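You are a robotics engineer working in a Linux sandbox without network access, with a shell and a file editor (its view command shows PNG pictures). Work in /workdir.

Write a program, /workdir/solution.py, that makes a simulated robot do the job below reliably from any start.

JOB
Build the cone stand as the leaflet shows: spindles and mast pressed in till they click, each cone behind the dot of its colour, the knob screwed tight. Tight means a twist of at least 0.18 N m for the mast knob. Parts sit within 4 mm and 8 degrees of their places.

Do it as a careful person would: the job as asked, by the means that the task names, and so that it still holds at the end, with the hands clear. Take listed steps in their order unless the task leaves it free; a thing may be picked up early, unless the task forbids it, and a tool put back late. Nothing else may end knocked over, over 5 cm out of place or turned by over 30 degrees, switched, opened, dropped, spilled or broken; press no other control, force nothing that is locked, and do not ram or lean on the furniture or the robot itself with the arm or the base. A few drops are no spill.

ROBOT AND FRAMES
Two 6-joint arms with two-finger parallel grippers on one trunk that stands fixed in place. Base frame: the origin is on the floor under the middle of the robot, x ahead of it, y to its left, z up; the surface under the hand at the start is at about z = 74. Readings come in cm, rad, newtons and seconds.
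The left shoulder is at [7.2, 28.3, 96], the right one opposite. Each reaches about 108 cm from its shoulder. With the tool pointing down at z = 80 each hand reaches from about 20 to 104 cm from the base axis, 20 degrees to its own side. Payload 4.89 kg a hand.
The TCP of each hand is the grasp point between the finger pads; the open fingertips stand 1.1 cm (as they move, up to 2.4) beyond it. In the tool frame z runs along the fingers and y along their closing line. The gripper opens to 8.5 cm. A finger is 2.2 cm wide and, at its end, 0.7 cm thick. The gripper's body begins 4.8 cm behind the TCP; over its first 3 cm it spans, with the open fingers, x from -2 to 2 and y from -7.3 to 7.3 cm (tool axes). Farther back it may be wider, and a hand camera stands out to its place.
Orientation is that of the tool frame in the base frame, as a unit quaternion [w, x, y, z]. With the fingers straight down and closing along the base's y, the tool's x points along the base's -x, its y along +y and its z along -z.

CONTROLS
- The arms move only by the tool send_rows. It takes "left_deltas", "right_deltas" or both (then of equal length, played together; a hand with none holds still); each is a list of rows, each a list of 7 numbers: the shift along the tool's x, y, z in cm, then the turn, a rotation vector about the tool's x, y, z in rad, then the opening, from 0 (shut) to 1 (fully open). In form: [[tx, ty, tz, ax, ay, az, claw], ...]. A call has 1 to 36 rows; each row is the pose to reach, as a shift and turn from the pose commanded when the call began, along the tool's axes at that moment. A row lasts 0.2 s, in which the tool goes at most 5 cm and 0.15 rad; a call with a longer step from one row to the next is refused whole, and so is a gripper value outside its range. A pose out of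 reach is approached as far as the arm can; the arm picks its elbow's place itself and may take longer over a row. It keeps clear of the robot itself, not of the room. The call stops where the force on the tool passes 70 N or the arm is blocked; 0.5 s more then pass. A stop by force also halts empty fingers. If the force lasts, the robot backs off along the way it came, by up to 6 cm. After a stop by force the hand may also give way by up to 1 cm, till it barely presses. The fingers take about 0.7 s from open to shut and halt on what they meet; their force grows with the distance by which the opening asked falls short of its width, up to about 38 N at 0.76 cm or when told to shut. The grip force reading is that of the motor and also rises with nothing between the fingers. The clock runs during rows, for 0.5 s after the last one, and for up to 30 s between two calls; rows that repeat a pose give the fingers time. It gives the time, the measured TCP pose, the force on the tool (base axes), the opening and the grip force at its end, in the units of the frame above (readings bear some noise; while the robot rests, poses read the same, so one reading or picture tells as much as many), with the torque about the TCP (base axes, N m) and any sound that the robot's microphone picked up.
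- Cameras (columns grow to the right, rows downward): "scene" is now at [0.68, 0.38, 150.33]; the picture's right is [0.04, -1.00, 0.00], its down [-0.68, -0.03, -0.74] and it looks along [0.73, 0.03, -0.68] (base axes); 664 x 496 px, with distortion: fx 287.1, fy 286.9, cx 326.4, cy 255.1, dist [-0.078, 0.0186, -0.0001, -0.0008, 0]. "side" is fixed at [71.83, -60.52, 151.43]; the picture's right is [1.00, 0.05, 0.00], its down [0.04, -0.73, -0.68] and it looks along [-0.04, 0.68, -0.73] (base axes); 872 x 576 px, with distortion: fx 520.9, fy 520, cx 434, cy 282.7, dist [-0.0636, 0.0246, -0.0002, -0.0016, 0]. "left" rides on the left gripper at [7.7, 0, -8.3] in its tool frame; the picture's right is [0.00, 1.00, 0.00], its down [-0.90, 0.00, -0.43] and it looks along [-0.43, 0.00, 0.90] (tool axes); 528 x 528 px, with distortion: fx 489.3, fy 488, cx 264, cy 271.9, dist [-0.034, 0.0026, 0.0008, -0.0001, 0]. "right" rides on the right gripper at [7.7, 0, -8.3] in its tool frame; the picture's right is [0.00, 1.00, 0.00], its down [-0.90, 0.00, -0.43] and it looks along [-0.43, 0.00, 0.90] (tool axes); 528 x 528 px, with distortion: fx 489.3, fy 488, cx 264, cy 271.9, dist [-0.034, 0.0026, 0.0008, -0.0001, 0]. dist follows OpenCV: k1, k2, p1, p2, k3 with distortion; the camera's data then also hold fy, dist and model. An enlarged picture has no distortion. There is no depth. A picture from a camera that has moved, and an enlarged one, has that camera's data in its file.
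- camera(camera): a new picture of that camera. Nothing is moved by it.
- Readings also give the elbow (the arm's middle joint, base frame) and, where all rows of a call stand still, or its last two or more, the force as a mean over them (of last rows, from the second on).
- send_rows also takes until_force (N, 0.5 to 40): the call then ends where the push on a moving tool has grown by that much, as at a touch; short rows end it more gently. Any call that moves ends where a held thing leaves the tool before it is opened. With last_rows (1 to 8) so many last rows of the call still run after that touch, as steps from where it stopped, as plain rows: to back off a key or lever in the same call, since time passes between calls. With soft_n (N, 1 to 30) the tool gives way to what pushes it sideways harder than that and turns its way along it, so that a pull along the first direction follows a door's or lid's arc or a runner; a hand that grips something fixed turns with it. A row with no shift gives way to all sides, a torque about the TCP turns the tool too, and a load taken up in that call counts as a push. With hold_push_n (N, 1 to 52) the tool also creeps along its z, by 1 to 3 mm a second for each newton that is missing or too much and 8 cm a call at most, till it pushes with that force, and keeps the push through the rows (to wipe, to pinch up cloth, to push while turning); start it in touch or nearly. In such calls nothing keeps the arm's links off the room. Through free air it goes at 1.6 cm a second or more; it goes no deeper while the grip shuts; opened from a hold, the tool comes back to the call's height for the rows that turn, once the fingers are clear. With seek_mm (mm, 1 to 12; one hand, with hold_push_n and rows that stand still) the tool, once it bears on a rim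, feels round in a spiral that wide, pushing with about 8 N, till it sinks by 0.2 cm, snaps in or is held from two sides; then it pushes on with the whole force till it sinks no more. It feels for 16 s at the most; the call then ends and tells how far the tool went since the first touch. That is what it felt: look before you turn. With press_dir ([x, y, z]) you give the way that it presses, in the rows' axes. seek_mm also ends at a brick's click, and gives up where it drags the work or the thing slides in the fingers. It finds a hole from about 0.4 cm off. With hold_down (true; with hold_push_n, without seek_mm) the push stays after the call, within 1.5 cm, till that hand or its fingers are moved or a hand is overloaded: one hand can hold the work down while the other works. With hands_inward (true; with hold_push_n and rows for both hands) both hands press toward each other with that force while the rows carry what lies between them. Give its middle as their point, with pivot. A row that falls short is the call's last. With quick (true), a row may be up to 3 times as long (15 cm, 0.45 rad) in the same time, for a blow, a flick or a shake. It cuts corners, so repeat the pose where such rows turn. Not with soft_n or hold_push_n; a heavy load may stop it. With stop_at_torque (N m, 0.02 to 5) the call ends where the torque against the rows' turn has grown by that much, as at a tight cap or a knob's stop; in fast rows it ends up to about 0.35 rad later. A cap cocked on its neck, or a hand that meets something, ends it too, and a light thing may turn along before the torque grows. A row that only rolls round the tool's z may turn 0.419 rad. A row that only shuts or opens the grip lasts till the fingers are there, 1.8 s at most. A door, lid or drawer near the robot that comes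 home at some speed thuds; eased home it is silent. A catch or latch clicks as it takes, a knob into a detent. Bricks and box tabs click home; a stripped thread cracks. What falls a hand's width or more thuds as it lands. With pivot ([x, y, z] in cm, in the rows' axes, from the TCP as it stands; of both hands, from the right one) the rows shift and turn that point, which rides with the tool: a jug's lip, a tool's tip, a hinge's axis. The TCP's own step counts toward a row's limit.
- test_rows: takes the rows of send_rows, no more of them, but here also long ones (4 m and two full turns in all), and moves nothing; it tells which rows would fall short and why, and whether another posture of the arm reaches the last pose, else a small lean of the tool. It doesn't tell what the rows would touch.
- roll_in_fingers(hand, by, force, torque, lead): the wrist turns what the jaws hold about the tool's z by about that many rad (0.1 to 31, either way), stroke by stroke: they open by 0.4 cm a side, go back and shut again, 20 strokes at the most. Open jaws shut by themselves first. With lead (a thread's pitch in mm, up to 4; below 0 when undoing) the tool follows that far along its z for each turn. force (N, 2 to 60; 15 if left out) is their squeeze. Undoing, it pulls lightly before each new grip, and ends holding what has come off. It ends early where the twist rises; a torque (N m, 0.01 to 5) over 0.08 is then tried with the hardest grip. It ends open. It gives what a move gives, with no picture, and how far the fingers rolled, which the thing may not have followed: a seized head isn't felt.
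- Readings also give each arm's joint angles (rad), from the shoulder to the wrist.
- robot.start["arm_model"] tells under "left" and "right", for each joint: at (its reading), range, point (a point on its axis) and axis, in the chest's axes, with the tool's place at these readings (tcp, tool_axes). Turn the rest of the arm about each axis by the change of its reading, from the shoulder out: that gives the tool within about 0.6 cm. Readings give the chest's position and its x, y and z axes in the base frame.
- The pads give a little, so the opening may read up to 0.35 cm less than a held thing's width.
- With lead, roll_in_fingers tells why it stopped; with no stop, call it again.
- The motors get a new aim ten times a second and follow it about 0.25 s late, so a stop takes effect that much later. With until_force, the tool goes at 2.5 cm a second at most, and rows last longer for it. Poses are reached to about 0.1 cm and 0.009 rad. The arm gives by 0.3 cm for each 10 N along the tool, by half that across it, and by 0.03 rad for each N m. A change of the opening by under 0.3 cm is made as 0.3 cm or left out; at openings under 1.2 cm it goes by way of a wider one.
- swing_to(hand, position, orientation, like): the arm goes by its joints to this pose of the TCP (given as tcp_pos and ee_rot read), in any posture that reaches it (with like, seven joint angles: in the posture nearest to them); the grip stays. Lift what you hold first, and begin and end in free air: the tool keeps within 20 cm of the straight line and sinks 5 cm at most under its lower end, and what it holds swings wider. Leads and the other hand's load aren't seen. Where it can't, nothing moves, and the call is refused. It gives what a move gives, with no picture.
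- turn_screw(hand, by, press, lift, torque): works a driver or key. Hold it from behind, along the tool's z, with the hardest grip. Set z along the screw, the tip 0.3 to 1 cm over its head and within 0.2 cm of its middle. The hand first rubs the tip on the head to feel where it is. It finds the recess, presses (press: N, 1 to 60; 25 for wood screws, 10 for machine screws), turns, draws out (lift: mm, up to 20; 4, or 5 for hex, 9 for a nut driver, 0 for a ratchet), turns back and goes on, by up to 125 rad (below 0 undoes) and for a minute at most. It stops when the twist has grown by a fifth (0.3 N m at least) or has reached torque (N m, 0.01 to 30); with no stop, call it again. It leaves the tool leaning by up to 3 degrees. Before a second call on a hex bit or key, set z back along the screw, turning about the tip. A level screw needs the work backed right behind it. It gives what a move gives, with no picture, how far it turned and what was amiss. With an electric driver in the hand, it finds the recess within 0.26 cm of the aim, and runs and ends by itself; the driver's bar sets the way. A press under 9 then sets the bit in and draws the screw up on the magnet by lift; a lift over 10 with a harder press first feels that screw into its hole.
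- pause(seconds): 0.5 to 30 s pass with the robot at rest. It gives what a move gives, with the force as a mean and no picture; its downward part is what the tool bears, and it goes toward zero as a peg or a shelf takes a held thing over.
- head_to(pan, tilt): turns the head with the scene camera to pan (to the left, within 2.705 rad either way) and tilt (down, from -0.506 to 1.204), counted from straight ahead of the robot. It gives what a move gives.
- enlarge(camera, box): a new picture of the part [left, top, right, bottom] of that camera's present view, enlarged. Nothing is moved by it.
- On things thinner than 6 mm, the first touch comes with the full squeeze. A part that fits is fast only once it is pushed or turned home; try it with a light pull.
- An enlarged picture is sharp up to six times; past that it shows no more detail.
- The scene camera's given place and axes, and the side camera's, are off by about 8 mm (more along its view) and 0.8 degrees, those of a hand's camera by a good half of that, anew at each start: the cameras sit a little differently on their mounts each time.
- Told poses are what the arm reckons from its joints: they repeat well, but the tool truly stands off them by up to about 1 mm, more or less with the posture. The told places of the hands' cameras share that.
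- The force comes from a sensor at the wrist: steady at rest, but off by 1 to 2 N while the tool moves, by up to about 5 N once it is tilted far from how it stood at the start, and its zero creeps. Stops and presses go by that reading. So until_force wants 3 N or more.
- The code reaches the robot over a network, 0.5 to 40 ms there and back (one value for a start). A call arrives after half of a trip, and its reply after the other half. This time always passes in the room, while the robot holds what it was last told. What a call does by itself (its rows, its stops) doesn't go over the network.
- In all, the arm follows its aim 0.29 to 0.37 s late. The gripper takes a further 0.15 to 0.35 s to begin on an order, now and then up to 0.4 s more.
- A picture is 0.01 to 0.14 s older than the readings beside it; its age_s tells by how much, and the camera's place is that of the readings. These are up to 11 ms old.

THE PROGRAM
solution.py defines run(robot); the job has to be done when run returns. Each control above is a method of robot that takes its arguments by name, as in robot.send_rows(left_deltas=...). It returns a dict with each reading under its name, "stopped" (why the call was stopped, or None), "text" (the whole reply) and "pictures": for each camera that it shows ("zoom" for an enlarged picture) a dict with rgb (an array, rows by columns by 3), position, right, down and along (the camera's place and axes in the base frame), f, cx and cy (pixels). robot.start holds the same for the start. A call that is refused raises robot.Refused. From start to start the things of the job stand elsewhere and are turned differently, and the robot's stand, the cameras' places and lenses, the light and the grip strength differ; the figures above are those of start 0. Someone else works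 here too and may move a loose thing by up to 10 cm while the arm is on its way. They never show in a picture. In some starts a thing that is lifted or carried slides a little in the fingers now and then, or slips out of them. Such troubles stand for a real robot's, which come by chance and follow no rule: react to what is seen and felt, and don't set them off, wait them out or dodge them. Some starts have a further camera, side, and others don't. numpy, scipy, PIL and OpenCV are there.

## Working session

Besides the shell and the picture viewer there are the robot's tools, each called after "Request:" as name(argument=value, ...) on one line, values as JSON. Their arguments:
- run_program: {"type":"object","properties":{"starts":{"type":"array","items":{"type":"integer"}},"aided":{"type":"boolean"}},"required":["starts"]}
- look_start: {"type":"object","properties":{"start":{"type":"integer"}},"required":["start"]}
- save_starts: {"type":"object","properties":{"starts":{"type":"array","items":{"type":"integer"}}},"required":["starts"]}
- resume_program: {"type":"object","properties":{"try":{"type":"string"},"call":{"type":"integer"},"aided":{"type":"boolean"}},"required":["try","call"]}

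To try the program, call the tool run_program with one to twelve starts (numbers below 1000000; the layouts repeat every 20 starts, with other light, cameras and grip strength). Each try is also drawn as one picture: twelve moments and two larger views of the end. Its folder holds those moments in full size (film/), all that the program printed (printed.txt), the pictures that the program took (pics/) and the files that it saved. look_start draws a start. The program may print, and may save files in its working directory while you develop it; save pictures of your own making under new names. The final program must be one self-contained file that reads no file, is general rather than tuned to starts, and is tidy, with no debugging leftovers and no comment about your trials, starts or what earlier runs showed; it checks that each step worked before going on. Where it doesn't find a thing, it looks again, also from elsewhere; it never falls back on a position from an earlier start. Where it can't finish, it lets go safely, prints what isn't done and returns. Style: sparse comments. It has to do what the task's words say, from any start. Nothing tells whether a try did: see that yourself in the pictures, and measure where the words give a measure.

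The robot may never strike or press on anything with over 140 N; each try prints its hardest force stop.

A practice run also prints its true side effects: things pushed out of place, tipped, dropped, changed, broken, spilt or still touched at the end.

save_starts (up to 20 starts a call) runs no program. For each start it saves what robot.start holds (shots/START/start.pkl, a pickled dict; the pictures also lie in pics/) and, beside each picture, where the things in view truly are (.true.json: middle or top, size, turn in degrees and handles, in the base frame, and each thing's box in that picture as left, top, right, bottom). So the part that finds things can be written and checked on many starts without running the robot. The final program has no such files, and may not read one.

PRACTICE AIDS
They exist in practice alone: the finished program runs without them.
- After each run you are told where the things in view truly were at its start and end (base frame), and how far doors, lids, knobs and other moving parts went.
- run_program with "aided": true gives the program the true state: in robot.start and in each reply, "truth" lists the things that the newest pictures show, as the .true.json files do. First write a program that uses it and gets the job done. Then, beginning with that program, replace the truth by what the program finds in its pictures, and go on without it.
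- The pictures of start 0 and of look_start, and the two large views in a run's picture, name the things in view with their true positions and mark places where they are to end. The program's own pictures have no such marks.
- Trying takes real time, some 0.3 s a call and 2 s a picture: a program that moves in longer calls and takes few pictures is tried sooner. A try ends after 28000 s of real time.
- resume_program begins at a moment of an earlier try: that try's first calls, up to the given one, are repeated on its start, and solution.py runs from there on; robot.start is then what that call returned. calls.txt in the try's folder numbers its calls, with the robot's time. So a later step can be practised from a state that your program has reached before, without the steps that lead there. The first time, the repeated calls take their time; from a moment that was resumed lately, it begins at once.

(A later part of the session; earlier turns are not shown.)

```bash
cd /workdir && cat src/b_shapes.py
```

```text
# Shapes. Each part's origin is the middle of its foot, with z along its axis.

def circle(radius, z, count):
    angle = (np.arange(count) + 0.5) * 2 * np.pi / count
    return np.c_[radius * np.cos(angle), radius * np.sin(angle), np.full(count, z)]


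def line(start, end, spacing):
    count = int(np.clip(norm(end - start) / spacing, 3, 20))
    share = (np.arange(count) + 0.5) / count
    return start + share[:, None] * (end - start), np.tile(unit(end - start), (count, 1))


class Drum:
    """An upright frustum; with no height, a circle drawn on a face."""

    def __init__(self, low, high, radius, top_radius=None, at=(0, 0), rims=(0, 1)):
        self.z, self.r, self.at = (low, high), (radius, top_radius or radius), np.r_[at, 0.]
        self.solid = high > low
        self.rims = rims if self.solid else (0,)

    def gap(self, points):
        z = points[..., 2]
        out = np.hypot(points[..., 0] - self.at[0], points[..., 1] - self.at[1])
        return np.maximum(out - np.interp(z, self.z, self.r), np.maximum(self.z[0] - z, z - self.z[1]))

    def edges(self, eye):
        for k in self.rims:
            rim = circle(self.r[k], self.z[k], int(16 + 10 * self.r[k]))
            yield rim + self.at, unit(np.cross(UP, rim))
        x, y, z = eye - self.at
        if self.z[1] - self.z[0] > 0.5:
            slope = np.diff(self.r)[0] / np.diff(self.z)[0]
            cosine = (self.r[0] + slope * (z - self.z[0])) / max(np.hypot(x, y), 1e-6)
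            for side in (-1, 1) if abs(cosine) < 1 else ():
                out = spin(np.arctan2(y, x) + side * np.arccos(cosine))[:, 0]
                yield line(*(self.at + r * out + h * UP for h, r in zip(self.z, self.r)), 0.3)

    def skin(self, spacing):
        rings = [(r, self.z[1]) for r in np.arange(0, self.r[1], spacing)]
        rings += np.linspace(*zip(self.r, self.z), int(np.diff(self.z)[0] / spacing) + 2).tolist()
        return np.vstack([circle(r, z, int(7 * r / spacing) + 1) for r, z in rings]) + self.at

    def probes(self, margin):
        heights = np.interp([0.2, 0.5, 0.8], [0, 1], self.z)
        radii = np.interp(heights, self.z, self.r)
        radii = radii + margin if margin else radii * 0.6
        return np.vstack([circle(r, z, 6) for r, z in zip(radii, heights)]) + self.at


class Block:
    """An upright box; with no height, a rectangle drawn on a face."""

    def __init__(self, low, high, length, width=None, at=(0, 0)):
        self.half = np.array([length, width or length, high - low]) / 2
        self.middle = np.r_[at, (low + high) / 2]
        self.solid = high > low

    def gap(self, points):
        out = np.abs(points - self.middle) - self.half
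        return np.maximum(np.maximum(out[..., 0], out[..., 1]), out[..., 2])

    def edges(self, eye):
        corners = np.unique(list(itertools.product(*zip(-self.half, self.half))), axis=0)
        for start, end in itertools.combinations(corners, 2):
            if np.count_nonzero(start - end) == 1 and norm(start - end) > 0.5:
                yield line(self.middle + start, self.middle + end, 0.35)

    def skin(self, spacing):
        axes = [np.linspace(-h, h, int(2 * h / spacing) + 2) for h in self.half]
        points = np.stack(np.meshgrid(*axes), -1).reshape(-1, 3) + self.middle
        return points[self.gap(points) > -1e-6]

    def probes(self, margin):
        shares = np.array([s for s in itertools.product((-1, -0.4, 0.4, 1), (-1, 1), (-0.4, 0.6))])
        shares[:, 1] *= 1 if margin else np.sign(shares[:, 0] ** 2 - 0.5) * 0.3 + 0.7
        shares = shares if self.half[0] >= self.half[1] else shares[:, [1, 0, 2]]
        return self.middle + shares * (self.half + FLAT * (margin or -0.3 * np.sqrt(self.half.min())))


class Shape:
    """A union of drums and blocks; the first is the body that has the colour."""

    def __init__(self, *pieces, colour=None, spacing=0.3):
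        self.pieces, self.colour = pieces, colour
        self.solids = [piece for piece in pieces if piece.solid]
        self.skin = np.vstack([piece.skin(spacing) for piece in self.solids])
        self.bounds = self.skin.min(0), self.skin.max(0)
        self.middle = np.mean(self.bounds, 0)
        self.radius = norm(self.skin - self.middle).max() + 0.1

    def colour_at(self, pose):
        """Polished metal mirrors what is round it while it stands, and the ceiling when it lies."""
        return 'white' if self.colour == 'metal' and pose.axis[2] < 0.9 else self.colour

    def edges(self, eye):
        return [np.vstack(column) for column in zip(*(e for piece in self.pieces for e in piece.edges(eye)))]

    def contains(self, points, margin):
        inside = np.ones(points.shape[:-1], bool)
        for k in range(3):
            inside &= np.abs(points[..., k] - self.middle[k]) < self.bounds[1][k] - self.middle[k] + margin
        inside[inside] = np.min([piece.gap(points[inside]) for piece in self.solids], 0) < margin
        return inside


class Group:
    """Shapes fixed to one another."""

    def __init__(self, members):
        self.members = members
        skin = np.vstack([pose.place(shape.skin) for shape, pose in members])
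        self.middle = (skin.min(0) + skin.max(0)) / 2
        self.radius = norm(skin - self.middle).max()

    def edges(self, eye):
        found = [(pose, *shape.edges(pose.local(eye))) for shape, pose in self.members]
        return np.vstack([pose.place(p) for pose, p, _ in found]), np.vstack([t @ pose.R.T for pose, _, t in found])

    def contains(self, points, margin):
        return np.any([shape.contains(pose.local(points), margin) for shape, pose in self.members], 0)


class Squeezed:
    """A soft shape, scaled along its axes."""

    def __init__(self, shape, scale):
        self.shape, self.scale, self.middle, self.radius = shape, np.array(scale), shape.middle, shape.radius

    def edges(self, eye):
        return [vectors * self.scale for vectors in self.shape.edges(eye / self.scale)]

    def contains(self, points, margin):
        return self.shape.contains(points / self.scale, margin)


FULL_OPENING = 8.5
PALM = Shape(Block(-8, -5.3, 4, 14.6), Drum(-16, -8, 4.2), Block(-11.8, -7.7, 17, 4, at=(2.4, 0)), spacing=0.9)
TOP_TILTS = np.arange(-3, 4) * 0.15
ALL_TILTS = np.arange(-19, 21) * np.pi / 20


def fingertip(width):
    """How far the fingertips stand beyond the TCP."""
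    return 1.1 + 0.91 * (np.sqrt(5.715 ** 2 - (width / 2 - 0.45) ** 2) - 4.27)


@functools.lru_cache(maxsize=64)
def fingers(width, opening):
    """The room that the fingers take on their way between two openings."""
    tip, sweep, pieces = fingertip(width), (opening - width) / 2, []
    for side in -1, 1:
        for low, high, breadth, thickness in ((tip - 0.6, tip, 2.2, 0.7), (tip - 4, tip - 0.6, 2.2, 1.45),
                                              (-4.8, tip - 3.9, 3.6, 3.1)):
            pieces.append(Block(low, high, breadth, thickness + sweep, at=(0, side * (width + sweep + thickness) / 2)))
    return Shape(*pieces, spacing=0.5)


class Grip:
    """The tool's pose in a part's frame that puts a point of the part at some depth between the fingers."""

    def __init__(self, point, R, width, depth, room):
        self.point, self.width, self.depth, self.on_axis = point, width, depth, not point[:2].any()
        self.opening = min(width + room, FULL_OPENING)
        self.pose = Pose(point - R[:, 2] * (fingertip(width) - depth), R)

    def fits(self, width):
        return abs(width - self.width) < 0.35 + 0.08 * min(self.width, 4)


class Kind:
    """A kind of part. Heights count from its foot.

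    bands: the heights at which it can be gripped, the usual one first, each with its width there
    depth, play: how far behind the fingertips that height lies, and how much higher it may be held
    entry: how far above its seat it meets what it goes onto or into
    sides: in how many turns about its axis it is alike
    rests: the tilts of its axis at which it can lie when it has fallen
    handles: points off its axis by which it can be shifted, each with its width there along x
    held: its shape as it shows in the hand
    pusher: the opening with which the fingertips bear on its top"""

    def __init__(self, name, shape, bands, depth, play, entry, sides=24, rests=(), handles=(), held=None, pusher=0.,
                 squeeze=0., clicks=False):
        self.name, self.shape, self.held, self.length = name, shape, held or shape, shape.bounds[1][2]
        self.bands, self.width, self.depth, self.play, self.entry = bands, bands[0][1], depth, play, entry
        self.sides, self.alike, self.rests, self.handles = sides, turns(sides), rests, handles
        self.pusher, self.squeeze, self.clicks = pusher, squeeze, clicks

    def resting(self, tilt):
        """Its pose on the origin at this tilt."""
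        skin = self.shape.skin @ pitch(tilt).T
        return Pose(-(pitch(tilt) @ self.shape.middle) * FLAT - skin[:, 2].min() * UP, pitch(tilt))

    def stances(self, z, tilt):
        """The poses that look different in which it rests at height z with this tilt."""
        headings = turns(int(14 * self.shape.radius) + 8)
        if abs(np.sin(tilt)) < 0.01:
            headings = {1: headings, 4: turns(12)[:3]}.get(self.sides, turns(1))
        return [heading.raised(z) @ self.resting(tilt) for heading in headings]

    def approaches(self, tilts):
        return [turned.R @ DOWN @ pitch(tilt) for turned in turns(2 if self.sides == 1 else 1) for tilt in tilts]

    def grips(self, upright):
        """Grips from above, or for a fallen part from any side and, if it is round and short, by its two ends."""
        bands, tilts = (self.bands[:1], TOP_TILTS) if upright else (self.bands, ALL_TILTS)
        grips = [Grip(height * UP, R, width, self.depth, room)
                 for (height, width), R, room in itertools.product(bands, self.approaches(tilts), (1.7, 0.9))]
        grips += [Grip(np.array(point), spin(np.pi / 2) @ R, width, 0.4, 1.7)
                  for (point, width), R in itertools.product(self.handles, self.approaches(tilts)) if not upright]
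        if not upright and self.sides > 4 and self.rests and self.length < FULL_OPENING - 0.2:
            grips += [Grip(self.shape.middle + [0, aside, 0], pitch(np.pi / 2) @ spin(twist), self.length, 0.5, 1)
                      for aside in (-0.9, -0.5, 0, 0.5, 0.9) for twist in (np.pi / 2, -np.pi / 2)]
        return [grip for grip in grips if not PALM.contains(grip.pose.local(self.shape.skin), 0.3).any()]

    def pushes(self):
        return [Grip(self.length * UP, R, self.pusher, 0, 0) for R in self.approaches(TOP_TILTS)]


PLATE, SOCKET_TOP, SHOULDER, CONE_TOP = 1.6, 5.6, 15.0, 10.7
HOLES = [(u, -1.4) for u in (-7.5, 0, 7.5)]
DOTS = [(u, -5.2) for u in (-7.5, 0, 7.5)]
SOCKET = (0, 3.9)
CONE_COLOURS = 'red', 'yellow', 'blue'

BASE = Shape(Block(0, PLATE, 23, 12), Block(PLATE, SOCKET_TOP, 3, at=SOCKET),
             Block(SOCKET_TOP, SOCKET_TOP, 1.45, at=SOCKET),
             *(Drum(PLATE, PLATE, 0.43, at=hole) for hole in HOLES),
             *(Drum(PLATE, PLATE, 0.55, at=dot) for dot in DOTS), colour='white')
BASE_MARKS = np.array([(*mark, PLATE) for mark in HOLES + DOTS] + [(*SOCKET, SOCKET_TOP)])

ROD = Drum(1.2, 7.75, 0.6, rims=(0,)), Drum(7.75, 8.2, 0.6, 0.42, rims=(1,))
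SPINDLE = Kind('spindle', Shape(*ROD, Drum(0, 1.2, 0.4, rims=()), colour='white'),
               bands=[(6.7, 1.2), (4.6, 1.2), (2, 1.2)], depth=1, play=0.2, entry=1.2, rests=[np.pi / 2], clicks=True,
               held=Shape(*ROD, Drum(0.25, 1.2, 0.4, rims=(0,)), Drum(0, 0.25, 0.28, 0.4, rims=(0,))))
FELT = Shape(Drum(0, 0.6, 2.8, 2.77), Drum(0.6, 0.6, 0.66), colour='black')
PAD = Kind('felt pad', FELT, bands=[(0.3, 5.4)], depth=0.8, play=0.7, entry=7, pusher=2.2, squeeze=5.05,
           held=Squeezed(FELT, [0.988, 0.92, 1]))
HOLDER = Kind('cone holder', Shape(Drum(0, 2.8, 1.55, 1.28, rims=(0,)), Drum(2.8, 3.1, 1.28, 1.15, rims=(1,)),
                                   Drum(3.1, 3.1, 0.655), Drum(0, 0, 0.655), colour='grey'),
              bands=[(1.5, 2.95)], depth=0.8, play=0.6, entry=6.4, rests=[1.667, np.pi], pusher=1.6)
CONES = {colour: Kind(f'{colour} cone',
                      Shape(Drum(0.35, 7.55, 2.6, 2.2, rims=(0,)), Drum(7.55, 7.85, 2.2, 2.05, rims=(1,)),
                            Drum(0, 0.35, 2.68, rims=(0,)), Drum(7.85, 8.5, 1.25, rims=(1,)), Drum(8.5, 8.5, 0.82),
                            colour=colour),
                      bands=[(6.6, 4.75), (4.3, 4.95), (2, 5.15)], depth=1, play=0.6, entry=6.4, rests=[1.635, np.pi])
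         for colour in CONE_COLOURS}
MAST = Kind('mast', Shape(Block(0, SHOULDER, 1.38), Block(SHOULDER, 17.05, 0.98), Drum(17.05, 17.9, 0.28, rims=()),
                          Drum(17.9, 18.1, 0.28, 0.21, rims=(1,)), colour='metal'),
            bands=[(13.7, 1.4), (11, 1.4), (8.5, 1.4), (6, 1.4)], depth=1, play=0.2, entry=4, sides=4,
            rests=[np.pi / 2], clicks=True)
GUIDE = Kind('thread guide', Shape(Block(0, 1.1, 1.6, 18, at=(5.25, 0)), Block(0, 1.1, 3.3, 1.58, at=(2.8, 0)),
                                   Block(0, 2.2, 2.36), Block(2.2, 2.2, 1.06), Block(0, 0, 1.06), colour='teal'),
             bands=[(1.3, 2.4)], depth=0.9, play=0.6, entry=3.1, sides=1, rests=[np.pi / 2, 2.92], pusher=1.3,
             handles=[((5.25, y, 0.55), 1.6) for y in (-7, -3.5, 3.5, 7)])
KNOB = Kind('knob', Shape(Drum(0.45, 1.6, 1.39, 1.37), Drum(0, 0.45, 0.83, rims=(0,)), Drum(1.6, 1.6, 0.335),
                          Drum(0, 0, 0.335), colour='black'),
            bands=[(1.05, 2.7)], depth=0.5, play=0.4, entry=0.9, rests=[np.pi / 2, np.pi])
KIT = {**dict.fromkeys(CONES.values(), 1), MAST: 1, PAD: 3, SPINDLE: 3, HOLDER: 3, GUIDE: 1, KNOB: 1}
STANDS = {PAD: Shape(Drum(-0.8, 0, 1.6)), MAST: Shape(Block(0, 2.7, 3))}
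MAST_IN_STAND = Shape(*MAST.shape.pieces, *STANDS[MAST].pieces, colour='metal')


class Part:
    def __init__(self, kind):
        self.kind, self.shape = kind, kind.shape
        self.pose, self.seat = None, None
        self.last_seen, self.hunts, self.disturbed, self.tried_grips = None, 0, False, []

    def lose(self, near):
        self.pose, self.last_seen, self.hunts, self.disturbed = None, near, 0, False

    @property
    def middle(self):
        return self.pose.place(self.shape.middle)

    @property
    def upright(self):
        return self.pose.axis[2] > 0.9

    @property
    def span(self):
        heights = self.pose.place(self.shape.skin)[:, 2]
        return heights.min(), heights.max()
```

```bash
cd /workdir && cat devtail.py lg chk; awk '/DROP mast/{f=1} f' runs/028_start63/log.txt | cut -c1-220 | head -120
```

```text
# ---- development wrapper
import pickle, time, sys, traceback
np.set_printoptions(precision=2, suppress=True, linewidth=250)
LOG = open('log.txt', 'w') if 'QUIET' not in globals() else sys.stdout
REC, NOW = [], [0, 0]
def log(*a): print('%3d %5.1f' % (len(REC), NOW[0]), *a, file=LOG, flush=True)
def pp(p): return 'None' if p is None else '%s ax%s yaw%.0f' % (p.p, p.axis, np.degrees(np.arctan2(p.R[1, 0], p.R[0, 0])))
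class Spy:
    def __init__(s, robot): s.r, s.start, s.Refused = robot, robot.start, robot.Refused
    def camera(s, **k):
        r = s.r.camera(**k); q = dict(r); q['pictures'] = {c: {a: b for a, b in p.items() if a != 'rgb'} for c, p in r['pictures'].items()}
        REC.append(('camera', k, q)); log('  cam', k['camera'], sum(e[0] == 'camera' for e in REC) - 1); return r
    def __getattr__(s, name):
        def call(**k):
            if NOW[0] > globals().get('CAP', 1500): raise SystemError('time cap')
            r = getattr(s.r, name)(**k); REC.append((name, k, {a: b for a, b in r.items() if a != 'pictures'})); NOW[0] = r.get('t', NOW[0])
            side = 'left' if 'left_deltas' in k or k.get('hand') == 'left' else 'right'
            extra = [l for l in r['text'].split('\n') if l and not l.startswith(('t:', 'left_', 'right_', 'chest', 'head', 'left joints', 'right joints'))]
            rows = k.get(side + '_deltas', [[]])
            log('  mv', side[0], len(rows), np.array(rows[-1]), *['%s=%s' % (a, b) for a, b in k.items() if 'deltas' not in a and a != 'press_dir'], '->', np.array(r[side + '_tcp_pos']), 'F', np.array(r[side + '_wrist_force']), 'Tz', r[side + '_torque'][2], 'w', r[side + '_gripper_width'], *[e[:170] for e in extra])
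            return r
        return call
def _wrap(cls, name, show=None):
    f = getattr(cls, name)
    def g(self, *a, **k):
        t = time.process_time()
        try: r = f(self, *a, **k)
        except Trouble as e:
            if not hasattr(e, 'logged'): e.logged = 1; log('!!', name, type(e).__name__, e); print('%.0f' % NOW[0], name, e)
            raise
        if show: log(name, show(self, r, *a), '(%.1fs)' % (time.process_time() - t))
        return r
    setattr(cls, name, g)
FITS = []
_fit = fit
def fit(shape, guess, views, *a, **k):
    s = _fit(shape, guess, views, *a, **k); FITS.append((shape, guess, None, s)); del FITS[:-40]; return s
def ms(n): return np.array([f[3].match for f in FITS[-n:]])
def ws(n): return np.array([f[3].worst for f in FITS[-n:]])
B, S = Builder, Scene
NAMES = {'cone holder': 'cone holder', 'mast': 'square mast', 'knob': 'mast knob'}
def truth_near(name, point):
    T = sum([e[2].get('truth') or [] for e in REC if e[0] == 'camera'][-2:], [])
    T = [t for t in T if t['name'] == ('embroidery cone' if name.endswith(' cone') else NAMES.get(name, name))]
    if not T: return ''
    t = min(T[::-1], key=lambda t: norm(t['centre'] - point))
    return 'ERR%s tilt%s yaw%s' % (point - t['centre'], t['tilt'], t['yaw'])
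_fs = follow_slide
def follow_slide(*a):
    del FITS[:]; s = _fs(*a); sc = np.array([(f[3].match + f[3].worst) / 2 for f in FITS])
    FS[:] = ['%.2f/%.2f n%d first%.2f best%.2f' % (s.match, s.worst, len(sc), sc[0], sc.max())]; return s
FS = ['']
def held_log(s, r, h, v):
    return 'hold %s %s %s' % (pp(h.hold), FS[0], truth_near(h.load.kind.name, (v.tool @ h.hold).place(h.load.shape.middle)))
def gp(g): return 'z%.1f tilt%.2f w%.1f/%.1f' % (g.point[2], angle_between(g.pose.axis, -UP), g.width, g.opening)
_wrap(S, 'find', lambda s, r, kind, *a: (kind.name, [pp(p.pose) + (' ' + truth_near(kind.name, p.middle) if p.pose else '') for p in s.parts if p.kind is kind and p.seat is None]))
_wrap(S, 'find_base', lambda s, r, *a: (r, pp(s.base)))
_wrap(B, 'calibrate', lambda s, r, h: (h.side, len(r), h.mount.p - MOUNT.p, pp(s.scene.base)))
_wrap(S, 'track_base', lambda s, r, *a: '%s m%s w%s' % (pp(r), ms(1), ws(1)))
_wrap(S, 'examine', lambda s, r, p, v: '%s %s m%s w%s tint%.2f %s' % (p.kind.name, pp(p.pose), ms(2), ws(2), tint(p.shape, p.pose, v[0]), truth_near(p.kind.name, p.middle)))
_wrap(B, 'ways_to_take', lambda s, r, p: (p.kind.name, len(r), r and round(r[0][0], 1)))
_take = B.take
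def take(s, p, h, g, t): log('plan', p.kind.name, h.side, gp(g), pp(p.pose @ t @ g.pose)); return _take(s, p, h, g, t)
B.take = take
_wrap(B, 'take', lambda s, r, p, h, *a: 'hold %s w%.2f' % (pp(h.hold), h.width))
_wrap(B, 'check_hold', held_log)
_wrap(B, 'insert', lambda s, r, h, goal, n: '%s try%d left%.2f %s' % (r, n, (h.pose @ h.hold).p[2] - goal.p[2], h.sounds))
_wrap(B, 'sits', lambda s, r, h, p, seat: '%s m%s w%s off%s' % (r, ms(1), ws(1), FITS[-1][3].pose.place(p.shape.middle) - FITS[-1][1].place(p.shape.middle)))
_wrap(B, 'finish', lambda s, r, p, *a: '==== DONE ' + p.kind.name)
for n in 'tighten', 'move_aside', 'uncover': _wrap(B, n, lambda s, r, *a: r)
_wrap(Hand, 'is_fast', lambda s, r: r)
for n in 'screw', 'hunt', 'recover', 'survey', 'push_home', 'make_room', 'refind_base', 'set_down': _wrap(B, n, lambda *a: 'ok')
_wrap(B, 'advance')
_run = run
def run(robot):
    t = time.time()
    try: _run(Spy(robot))
    except BaseException: log(traceback.format_exc()); raise
    finally:
        if 'QUIET' not in globals(): pickle.dump((robot.start, REC), open('rec.pkl', 'wb'))
        log('real %.0f cpu %.0f rss %d' % (time.time() - t, time.process_time(), __import__('resource').getrusage(0).ru_maxrss // 1024))
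#!/bin/bash
# lg run [pattern]
grep -v '  mv\|  cam' /workdir/runs/$1/log.txt | grep -E "${2:-.}" | sed -E 's/ +/ /g; s/-0\. /0 /g; s/ \([0-9.]+s\)//' | cut -c1-${3:-190}
#!/bin/bash
for d in "$@"; do echo "== $d: $(tail -1 $d/log.txt)"; grep -h '!!\|leant on' $d/log.txt | cut -c1-150; grep -c DONE $d/log.txt; grep -h tighten $d/log.txt | tail -2; done
380 697.1 DROP mast [76.4  -4.44 85.42] ax[0. 0. 1.] yaw8
380 697.1 !! advance Trouble forced drop
381 698.4   mv r 3 [0. 0. 0. 0. 0. 0. 0.] -> [ 76.46  -4.4  100.49] F [ 0.6 -1.   0.2] Tz -0.04 w 0.0
382 698.4   cam right 93
382 698.4 !! check_hold Trouble the mast is no longer held
383 700.4   mv r 1 [0.   0.   0.   0.   0.   0.   0.18] -> [ 76.46  -4.4  100.49] F [ 0.7 -1.   0.5] Tz -0.04 w 1.49
384 702.1   mv r 5 [ 0.   -0.02 -8.51 -0.   -0.    0.    0.18] -> [ 76.39  -4.39 108.98] F [-0.1  0.1 -0.4] Tz -0.03 w 1.49
384 702.1 recover ok (0.8s)
385 704.4   mv r 8 [ 6.68  9.96 -0.04 -0.    0.    0.74  1.  ] -> [ 68.46   4.59 109.03] F [ 0.7 -0.6  0. ] Tz -0.01 w 8.53
386 704.4   cam right 94
387 707.4   mv r 11 [-10.06 -14.97   0.03   0.     0.    -1.19   1.  ] -> [ 68.36 -13.47 108.95] F [ 0.3  0.  -0.1] Tz 0.01 w 8.53
388 707.4   cam right 95
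388 707.4 find ('mast', ['None']) (7.8s)
388 707.4 find ('mast', ['None']) (91.3s)
389 740.3   mv r 11 [-15.43  15.43   0.01   0.    -0.     1.19   1.  ] -> [ 72.4    7.96 108.99] F [ 0.  -0.8  0.6] Tz -0.02 w 8.53
390 740.3   cam right 96
391 743.3   mv r 11 [-10.83 -13.15   0.02  -0.     0.    -1.19   1.  ] -> [ 74.08  -9.03 108.99] F [-0.1 -0.1 -0.1] Tz 0.0 w 8.53
392 743.3   cam right 97
392 743.3 find ('mast', ['None']) (9.1s)
393 755.6   mv r 12 [11.39 29.59 -0.1  -0.    0.    1.2   1.  ] -> [ 47.89   8.95 109.07] F [ 0.5 -0.3 -0.4] Tz -0.01 w 8.53
394 755.6   cam right 98
395 758.6   mv r 11 [-10.24 -14.74   0.     0.    -0.01  -1.2    1.  ] -> [ 48.09  -9.   109.04] F [0.4 0.3 0. ] Tz -0.02 w 8.53
396 758.6   cam right 99
396 758.6 find ('mast', ['None']) (5.9s)
397 767.5   mv r 11 [-17.37 -20.46   0.05  -0.    -0.     1.2    1.  ] -> [ 73.97 -15.96 109.14] F [-0.1 -0.6  0.1] Tz -0.01 w 8.53
398 767.5   cam right 100
399 770.5   mv r 11 [-10.19 -14.89   0.22  -0.     0.01  -1.2    1.  ] -> [ 73.97 -34.06 108.92] F [0.  0.2 0.3] Tz -0.03 w 8.53
400 770.5   cam right 101
400 770.5 find ('mast', ['None']) (8.3s)
401 782.0   mv r 12 [11.28 29.55  0.17  0.01 -0.    1.2   1.  ] -> [ 48.04 -15.95 108.89] F [ 0.4 -0.6  0.1] Tz -0.01 w 8.53
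402 782.0   cam right 102
403 784.9   mv r 11 [-10.11 -14.95  -0.06  -0.     0.    -1.2    1.  ] -> [ 47.92 -34.04 109.12] F [0.4 0.1 0.3] Tz 0.0 w 8.53
404 784.9   cam right 103
404 784.9 find ('mast', ['None']) (5.7s)
405 792.8   mv r 7 [13.88 -9.85  0.22 -0.   -0.    0.6   1.  ] -> [ 41.94 -49.91 108.93] F [0.1 0.1 0. ] Tz -0.03 w 8.53
406 796.1   mv l 13 [-32.08 -15.99   0.3    0.     0.     0.6    1.  ] -> [ 74.03  33.97 108.95] F [-0.6  1.3  0.3] Tz 0.0 w 8.53
407 796.1   cam left 104
408 799.1   mv l 11 [-10.1  -14.86  -0.05   0.     0.    -1.2    1.  ] -> [ 73.98  16.03 109.02] F [-0.1  1.4  0.3] Tz 0.0 w 8.53
409 799.1   cam left 105
409 799.1 find ('mast', ['[91.38 14.05 74.57] ax[-0.02 -1.    0.09] yaw-11 ERR[14.56 12.34 -4.43] tilt67 yaw-82.0']) (8.1s)
409 799.1 hunt ok (136.8s)
409 799.1 ways_to_take ('mast', 0, []) (0.1s)
409 799.1 move_aside False (0.0s)
409 799.1 make_room ok (0.0s)
410 810.2   mv l 11 [-6.46 -6.82  0.03 -0.    0.    1.2   1.  ] -> [ 83.13  14.08 108.97] F [-0.1  1.1 -0.1] Tz 0.0 w 8.53
411 810.2   cam left 106
412 813.2   mv l 11 [ -3.69 -15.27   0.    -0.    -0.    -1.2    1.  ] -> [ 77.55  -0.67 109.01] F [0.2 1.3 0. ] Tz -0.01 w 8.53
413 813.2   cam left 107
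413 813.2 find ('mast', ['None']) (9.6s)
413 813.2 find ('mast', ['None']) (98.6s)
414 846.1   mv l 11 [-2.58  9.97  0.07  0.01  0.    1.2   1.  ] -> [ 74.05   9.   108.96] F [-0.3  0.5  0.3] Tz 0.0 w 8.53
415 846.1   cam left 108
416 849.1   mv l 11 [ -8.35 -14.82   0.06  -0.01  -0.    -1.2    1.  ] -> [ 72.49  -7.92 108.99] F [0.3 1.  0. ] Tz -0.01 w 8.53
417 849.1   cam left 109
417 849.1 find ('mast', ['None']) (9.6s)
418 862.3   mv l 14 [-24.8   33.83   0.12   0.    -0.     1.2    1.  ] -> [ 74.03  34.   108.89] F [-0.1  0.9  0. ] Tz -0.01 w 8.53
419 862.3   cam left 110
420 865.3   mv l 11 [-10.16 -14.86  -0.13   0.     0.    -1.2    1.  ] -> [ 74.05  15.98 109.07] F [0.1 1.5 0.3] Tz 0.0 w 8.53
421 865.3   cam left 111
421 865.3 find ('mast', ['None']) (7.5s)
422 876.8   mv l 16 [ 7.19 46.18 -0.01 -0.   -0.    0.6   1.  ] -> [ 41.97  49.98 108.86] F [0.5 0.5 0.3] Tz -0.02 w 8.53
423 880.6   mv r 16 [-31.99  33.97   0.13   0.01  -0.     0.6    1.  ] -> [ 73.99 -16.08 108.84] F [ 0.1 -0.5  0.1] Tz -0.01 w 8.53
424 880.6   cam right 112
425 883.6   mv r 11 [-10.14 -14.77  -0.06  -0.01  -0.    -1.2    1.  ] -> [ 74.09 -33.99 108.94] F [0.1 0.5 0.6] Tz -0.02 w 8.53
426 883.6   cam right 113
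426 883.6 find ('mast', ['None']) (6.2s)
427 894.1   mv r 17 [-2.89 50.2   0.14  0.   -0.    1.2   1.  ] -> [ 48.01   9.09 108.89] F [ 0.6 -0.6 -0.2] Tz -0.05 w 8.53
428 894.1   cam right 114
429 897.0   mv r 11 [-10.22 -14.92  -0.04  -0.     0.01  -1.2    1.  ] -> [ 47.98  -9.03 108.93] F [ 0.1  0.  -0.1] Tz -0.02 w 8.53
430 897.0   cam right 115
430 897.0 find ('mast', ['None']) (5.3s)
431 905.9   mv r 14 [ 28.03 -30.48  -0.18   0.     0.     0.6    1.  ] -> [ 42.06 -49.99 109.04] F [-0.3  0.3  0.2] Tz -0.01 w 8.53
432 908.0   mv l 7 [ -6.   -15.99  -0.12   0.     0.     0.6    1.  ] -> [ 47.97  34.02 109.03] F [-0.6  1.6 -0.7] Tz -0.01 w 8.53
433 908.0   cam left 116
434 910.9   mv l 11 [-10.18 -14.87   0.08  -0.    -0.01  -1.2    1.  ] -> [ 47.98  16.   108.99] F [-0.1  1.8  0.2] Tz -0.01 w 8.53
435 910.9   cam left 117
435 910.9 find ('mast', ['None']) (4.8s)
436 920.0   mv l 17 [-45.65  21.04  -0.08  -0.    -0.     1.19   1.  ] -> [ 73.88  59.07 109.15] F [ 0.3  0.5 -0.6] Tz 0.0 w 8.53
437 920.0   cam left 118
438 922.9   mv l 11 [-10.28 -14.86   0.11   0.     0.01  -1.2    1.  ] -> [ 73.98  40.97 108.98] F [0.3 1.1 0.4] Tz -0.01 w 8.53
439 922.9   cam left 119
439 922.9 find ('mast', ['None']) (1.4s)
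440 927.5   mv l 12 [21.27 25.53  0.06 -0.   -0.    0.6   1.  ] -> [ 42.01  50.01 109.03] F [ 0.1  0.8 -0.3] Tz -0.02 w 8.53
441 930.6   mv r 12 [-5.94 33.99 -0.03 -0.    0.    0.6   1.  ] -> [ 48.   -15.97 109.04] F [-0.2 -0.5  0.4] Tz -0.01 w 8.53
442 930.6   cam right 120
443 933.6   mv r 11 [-10.16 -14.89  -0.     0.    -0.01  -1.2    1.  ] -> [ 47.93 -34.05 109.06] F [0.4 0.2 0.2] Tz -0.01 w 8.53
444 933.6   cam right 121
444 933.6 find ('mast', ['None']) (5.4s)
445 942.0   mv r 11 [-17.62 -20.43   0.18  -0.     0.     1.2    1.  ] -> [ 74.1  -40.93 108.97] F [ 0.1 -0.4  0.1] Tz 0.0 w 8.53
446 942.0   cam right 122
447 945.0   mv r 11 [-10.14 -14.96  -0.06   0.     0.    -1.2    1.  ] -> [ 73.99 -59.07 109.02] F [-0.1 -0.2  0.2] Tz -0.02 w 8.53
448 945.0   cam right 123
448 945.0 find ('mast', ['None']) (4.7s)
449 952.9   mv r 12 [21.2  25.61  0.   -0.   -0.    0.6   1.  ] -> [ 42.01 -49.94 109.  ] F [ 0.3 -0.5  0.2] Tz -0.02 w 8.53
450 955.0   mv l 7 [-5.97  9.    0.04  0.   -0.01  0.6   1.  ] -> [ 48.02  59.05 109.06] F [-0.4  0.9  0.4] Tz -0.02 w 8.53
451 955.0   cam left 124
452 958.0   mv l 11 [-10.13 -14.94   0.11  -0.     0.    -1.2    1.  ] -> [ 47.92  40.97 109.  ] F [-0.1  1.5 -0.2] Tz -0.01 w 8.53
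453 958.0   cam left 125
453 958.0 find ('mast', ['None']) (1.8s)
454 961.9   mv l 7 [-0.18 10.8   0.04  0.    0.    0.6   1.  ] -> [ 42.03  50.02 108.95] F [0.1 0.2 0. ] Tz -0.01 w 8.53
455 964.0   mv r 7 [-6.01  8.93 -0.04 -0.   -0.    0.6   1.  ] -> [ 48.05 -40.97 109.09] F [ 0.  -0.7  0.4] Tz 0.0 w 8.53
456 964.0   cam right 126
457 967.0   mv r 11 [-10.16 -14.9   -0.03   0.01   0.01  -1.2    1.  ] -> [ 47.95 -59.02 109.1 ] F [0.3 0.2 0.2] Tz -0.03 w 8.53
458 967.0   cam right 127
458 967.0 find ('mast', ['None']) (1.5s)
458 967.0 hunt ok (157.7s)
458 967.0 uncover False (0.0s)
459 973.9   mv r 23 [-57.49  26.61  -0.    -0.    -0.     1.55   1.  ] -> [ 80.48  -4.74 108.85] F [ 0.2 -0.5 -0.4] Tz -0.03 w 8.53
460 976.0   mv r 7 [ 2.97  0.34 -0.16 -0.    0.    0.14  1.  ] -> [ 79.07  -2.05 109.05] F [ 0.1 -0.2  0.3] Tz -0.01 w 8.53
461 976.0   cam right 128
462 980.6   mv r 19 [-0.05 -0.05  0.05  0.    0.   -2.2   1.  ] -> [ 79.05  -2.16 108.98] F [0.4 0.  0.2] Tz -0.02 w 8.53
463 980.6   cam right 129
463 980.6 find ('mast', ['None']) (7.7s)
463 980.6 find ('mast', ['None']) (86.8s)
464 1015.1   mv r 19 [-0.04 -0.02 -0.02  0.01 -0.01  2.2   1.  ] -> [ 79.09  -2.14 109.01] F [ 0.  -0.7  0.3] Tz -0.01 w 8.53
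465 1015.1   cam right 130
466 1019.7   mv r 19 [ 0.01  0.    0.01 -0.   -0.   -2.2   1.  ] -> [ 79.01  -2.15 108.96] F [ 0.2 -0.1 -0.1] Tz -0.02 w 8.53
467 1019.7   cam right 131
467 1019.7 find ('mast', ['None']) (8.1s)
467 1019.7 find ('mast', ['None']) (91.2s)
```

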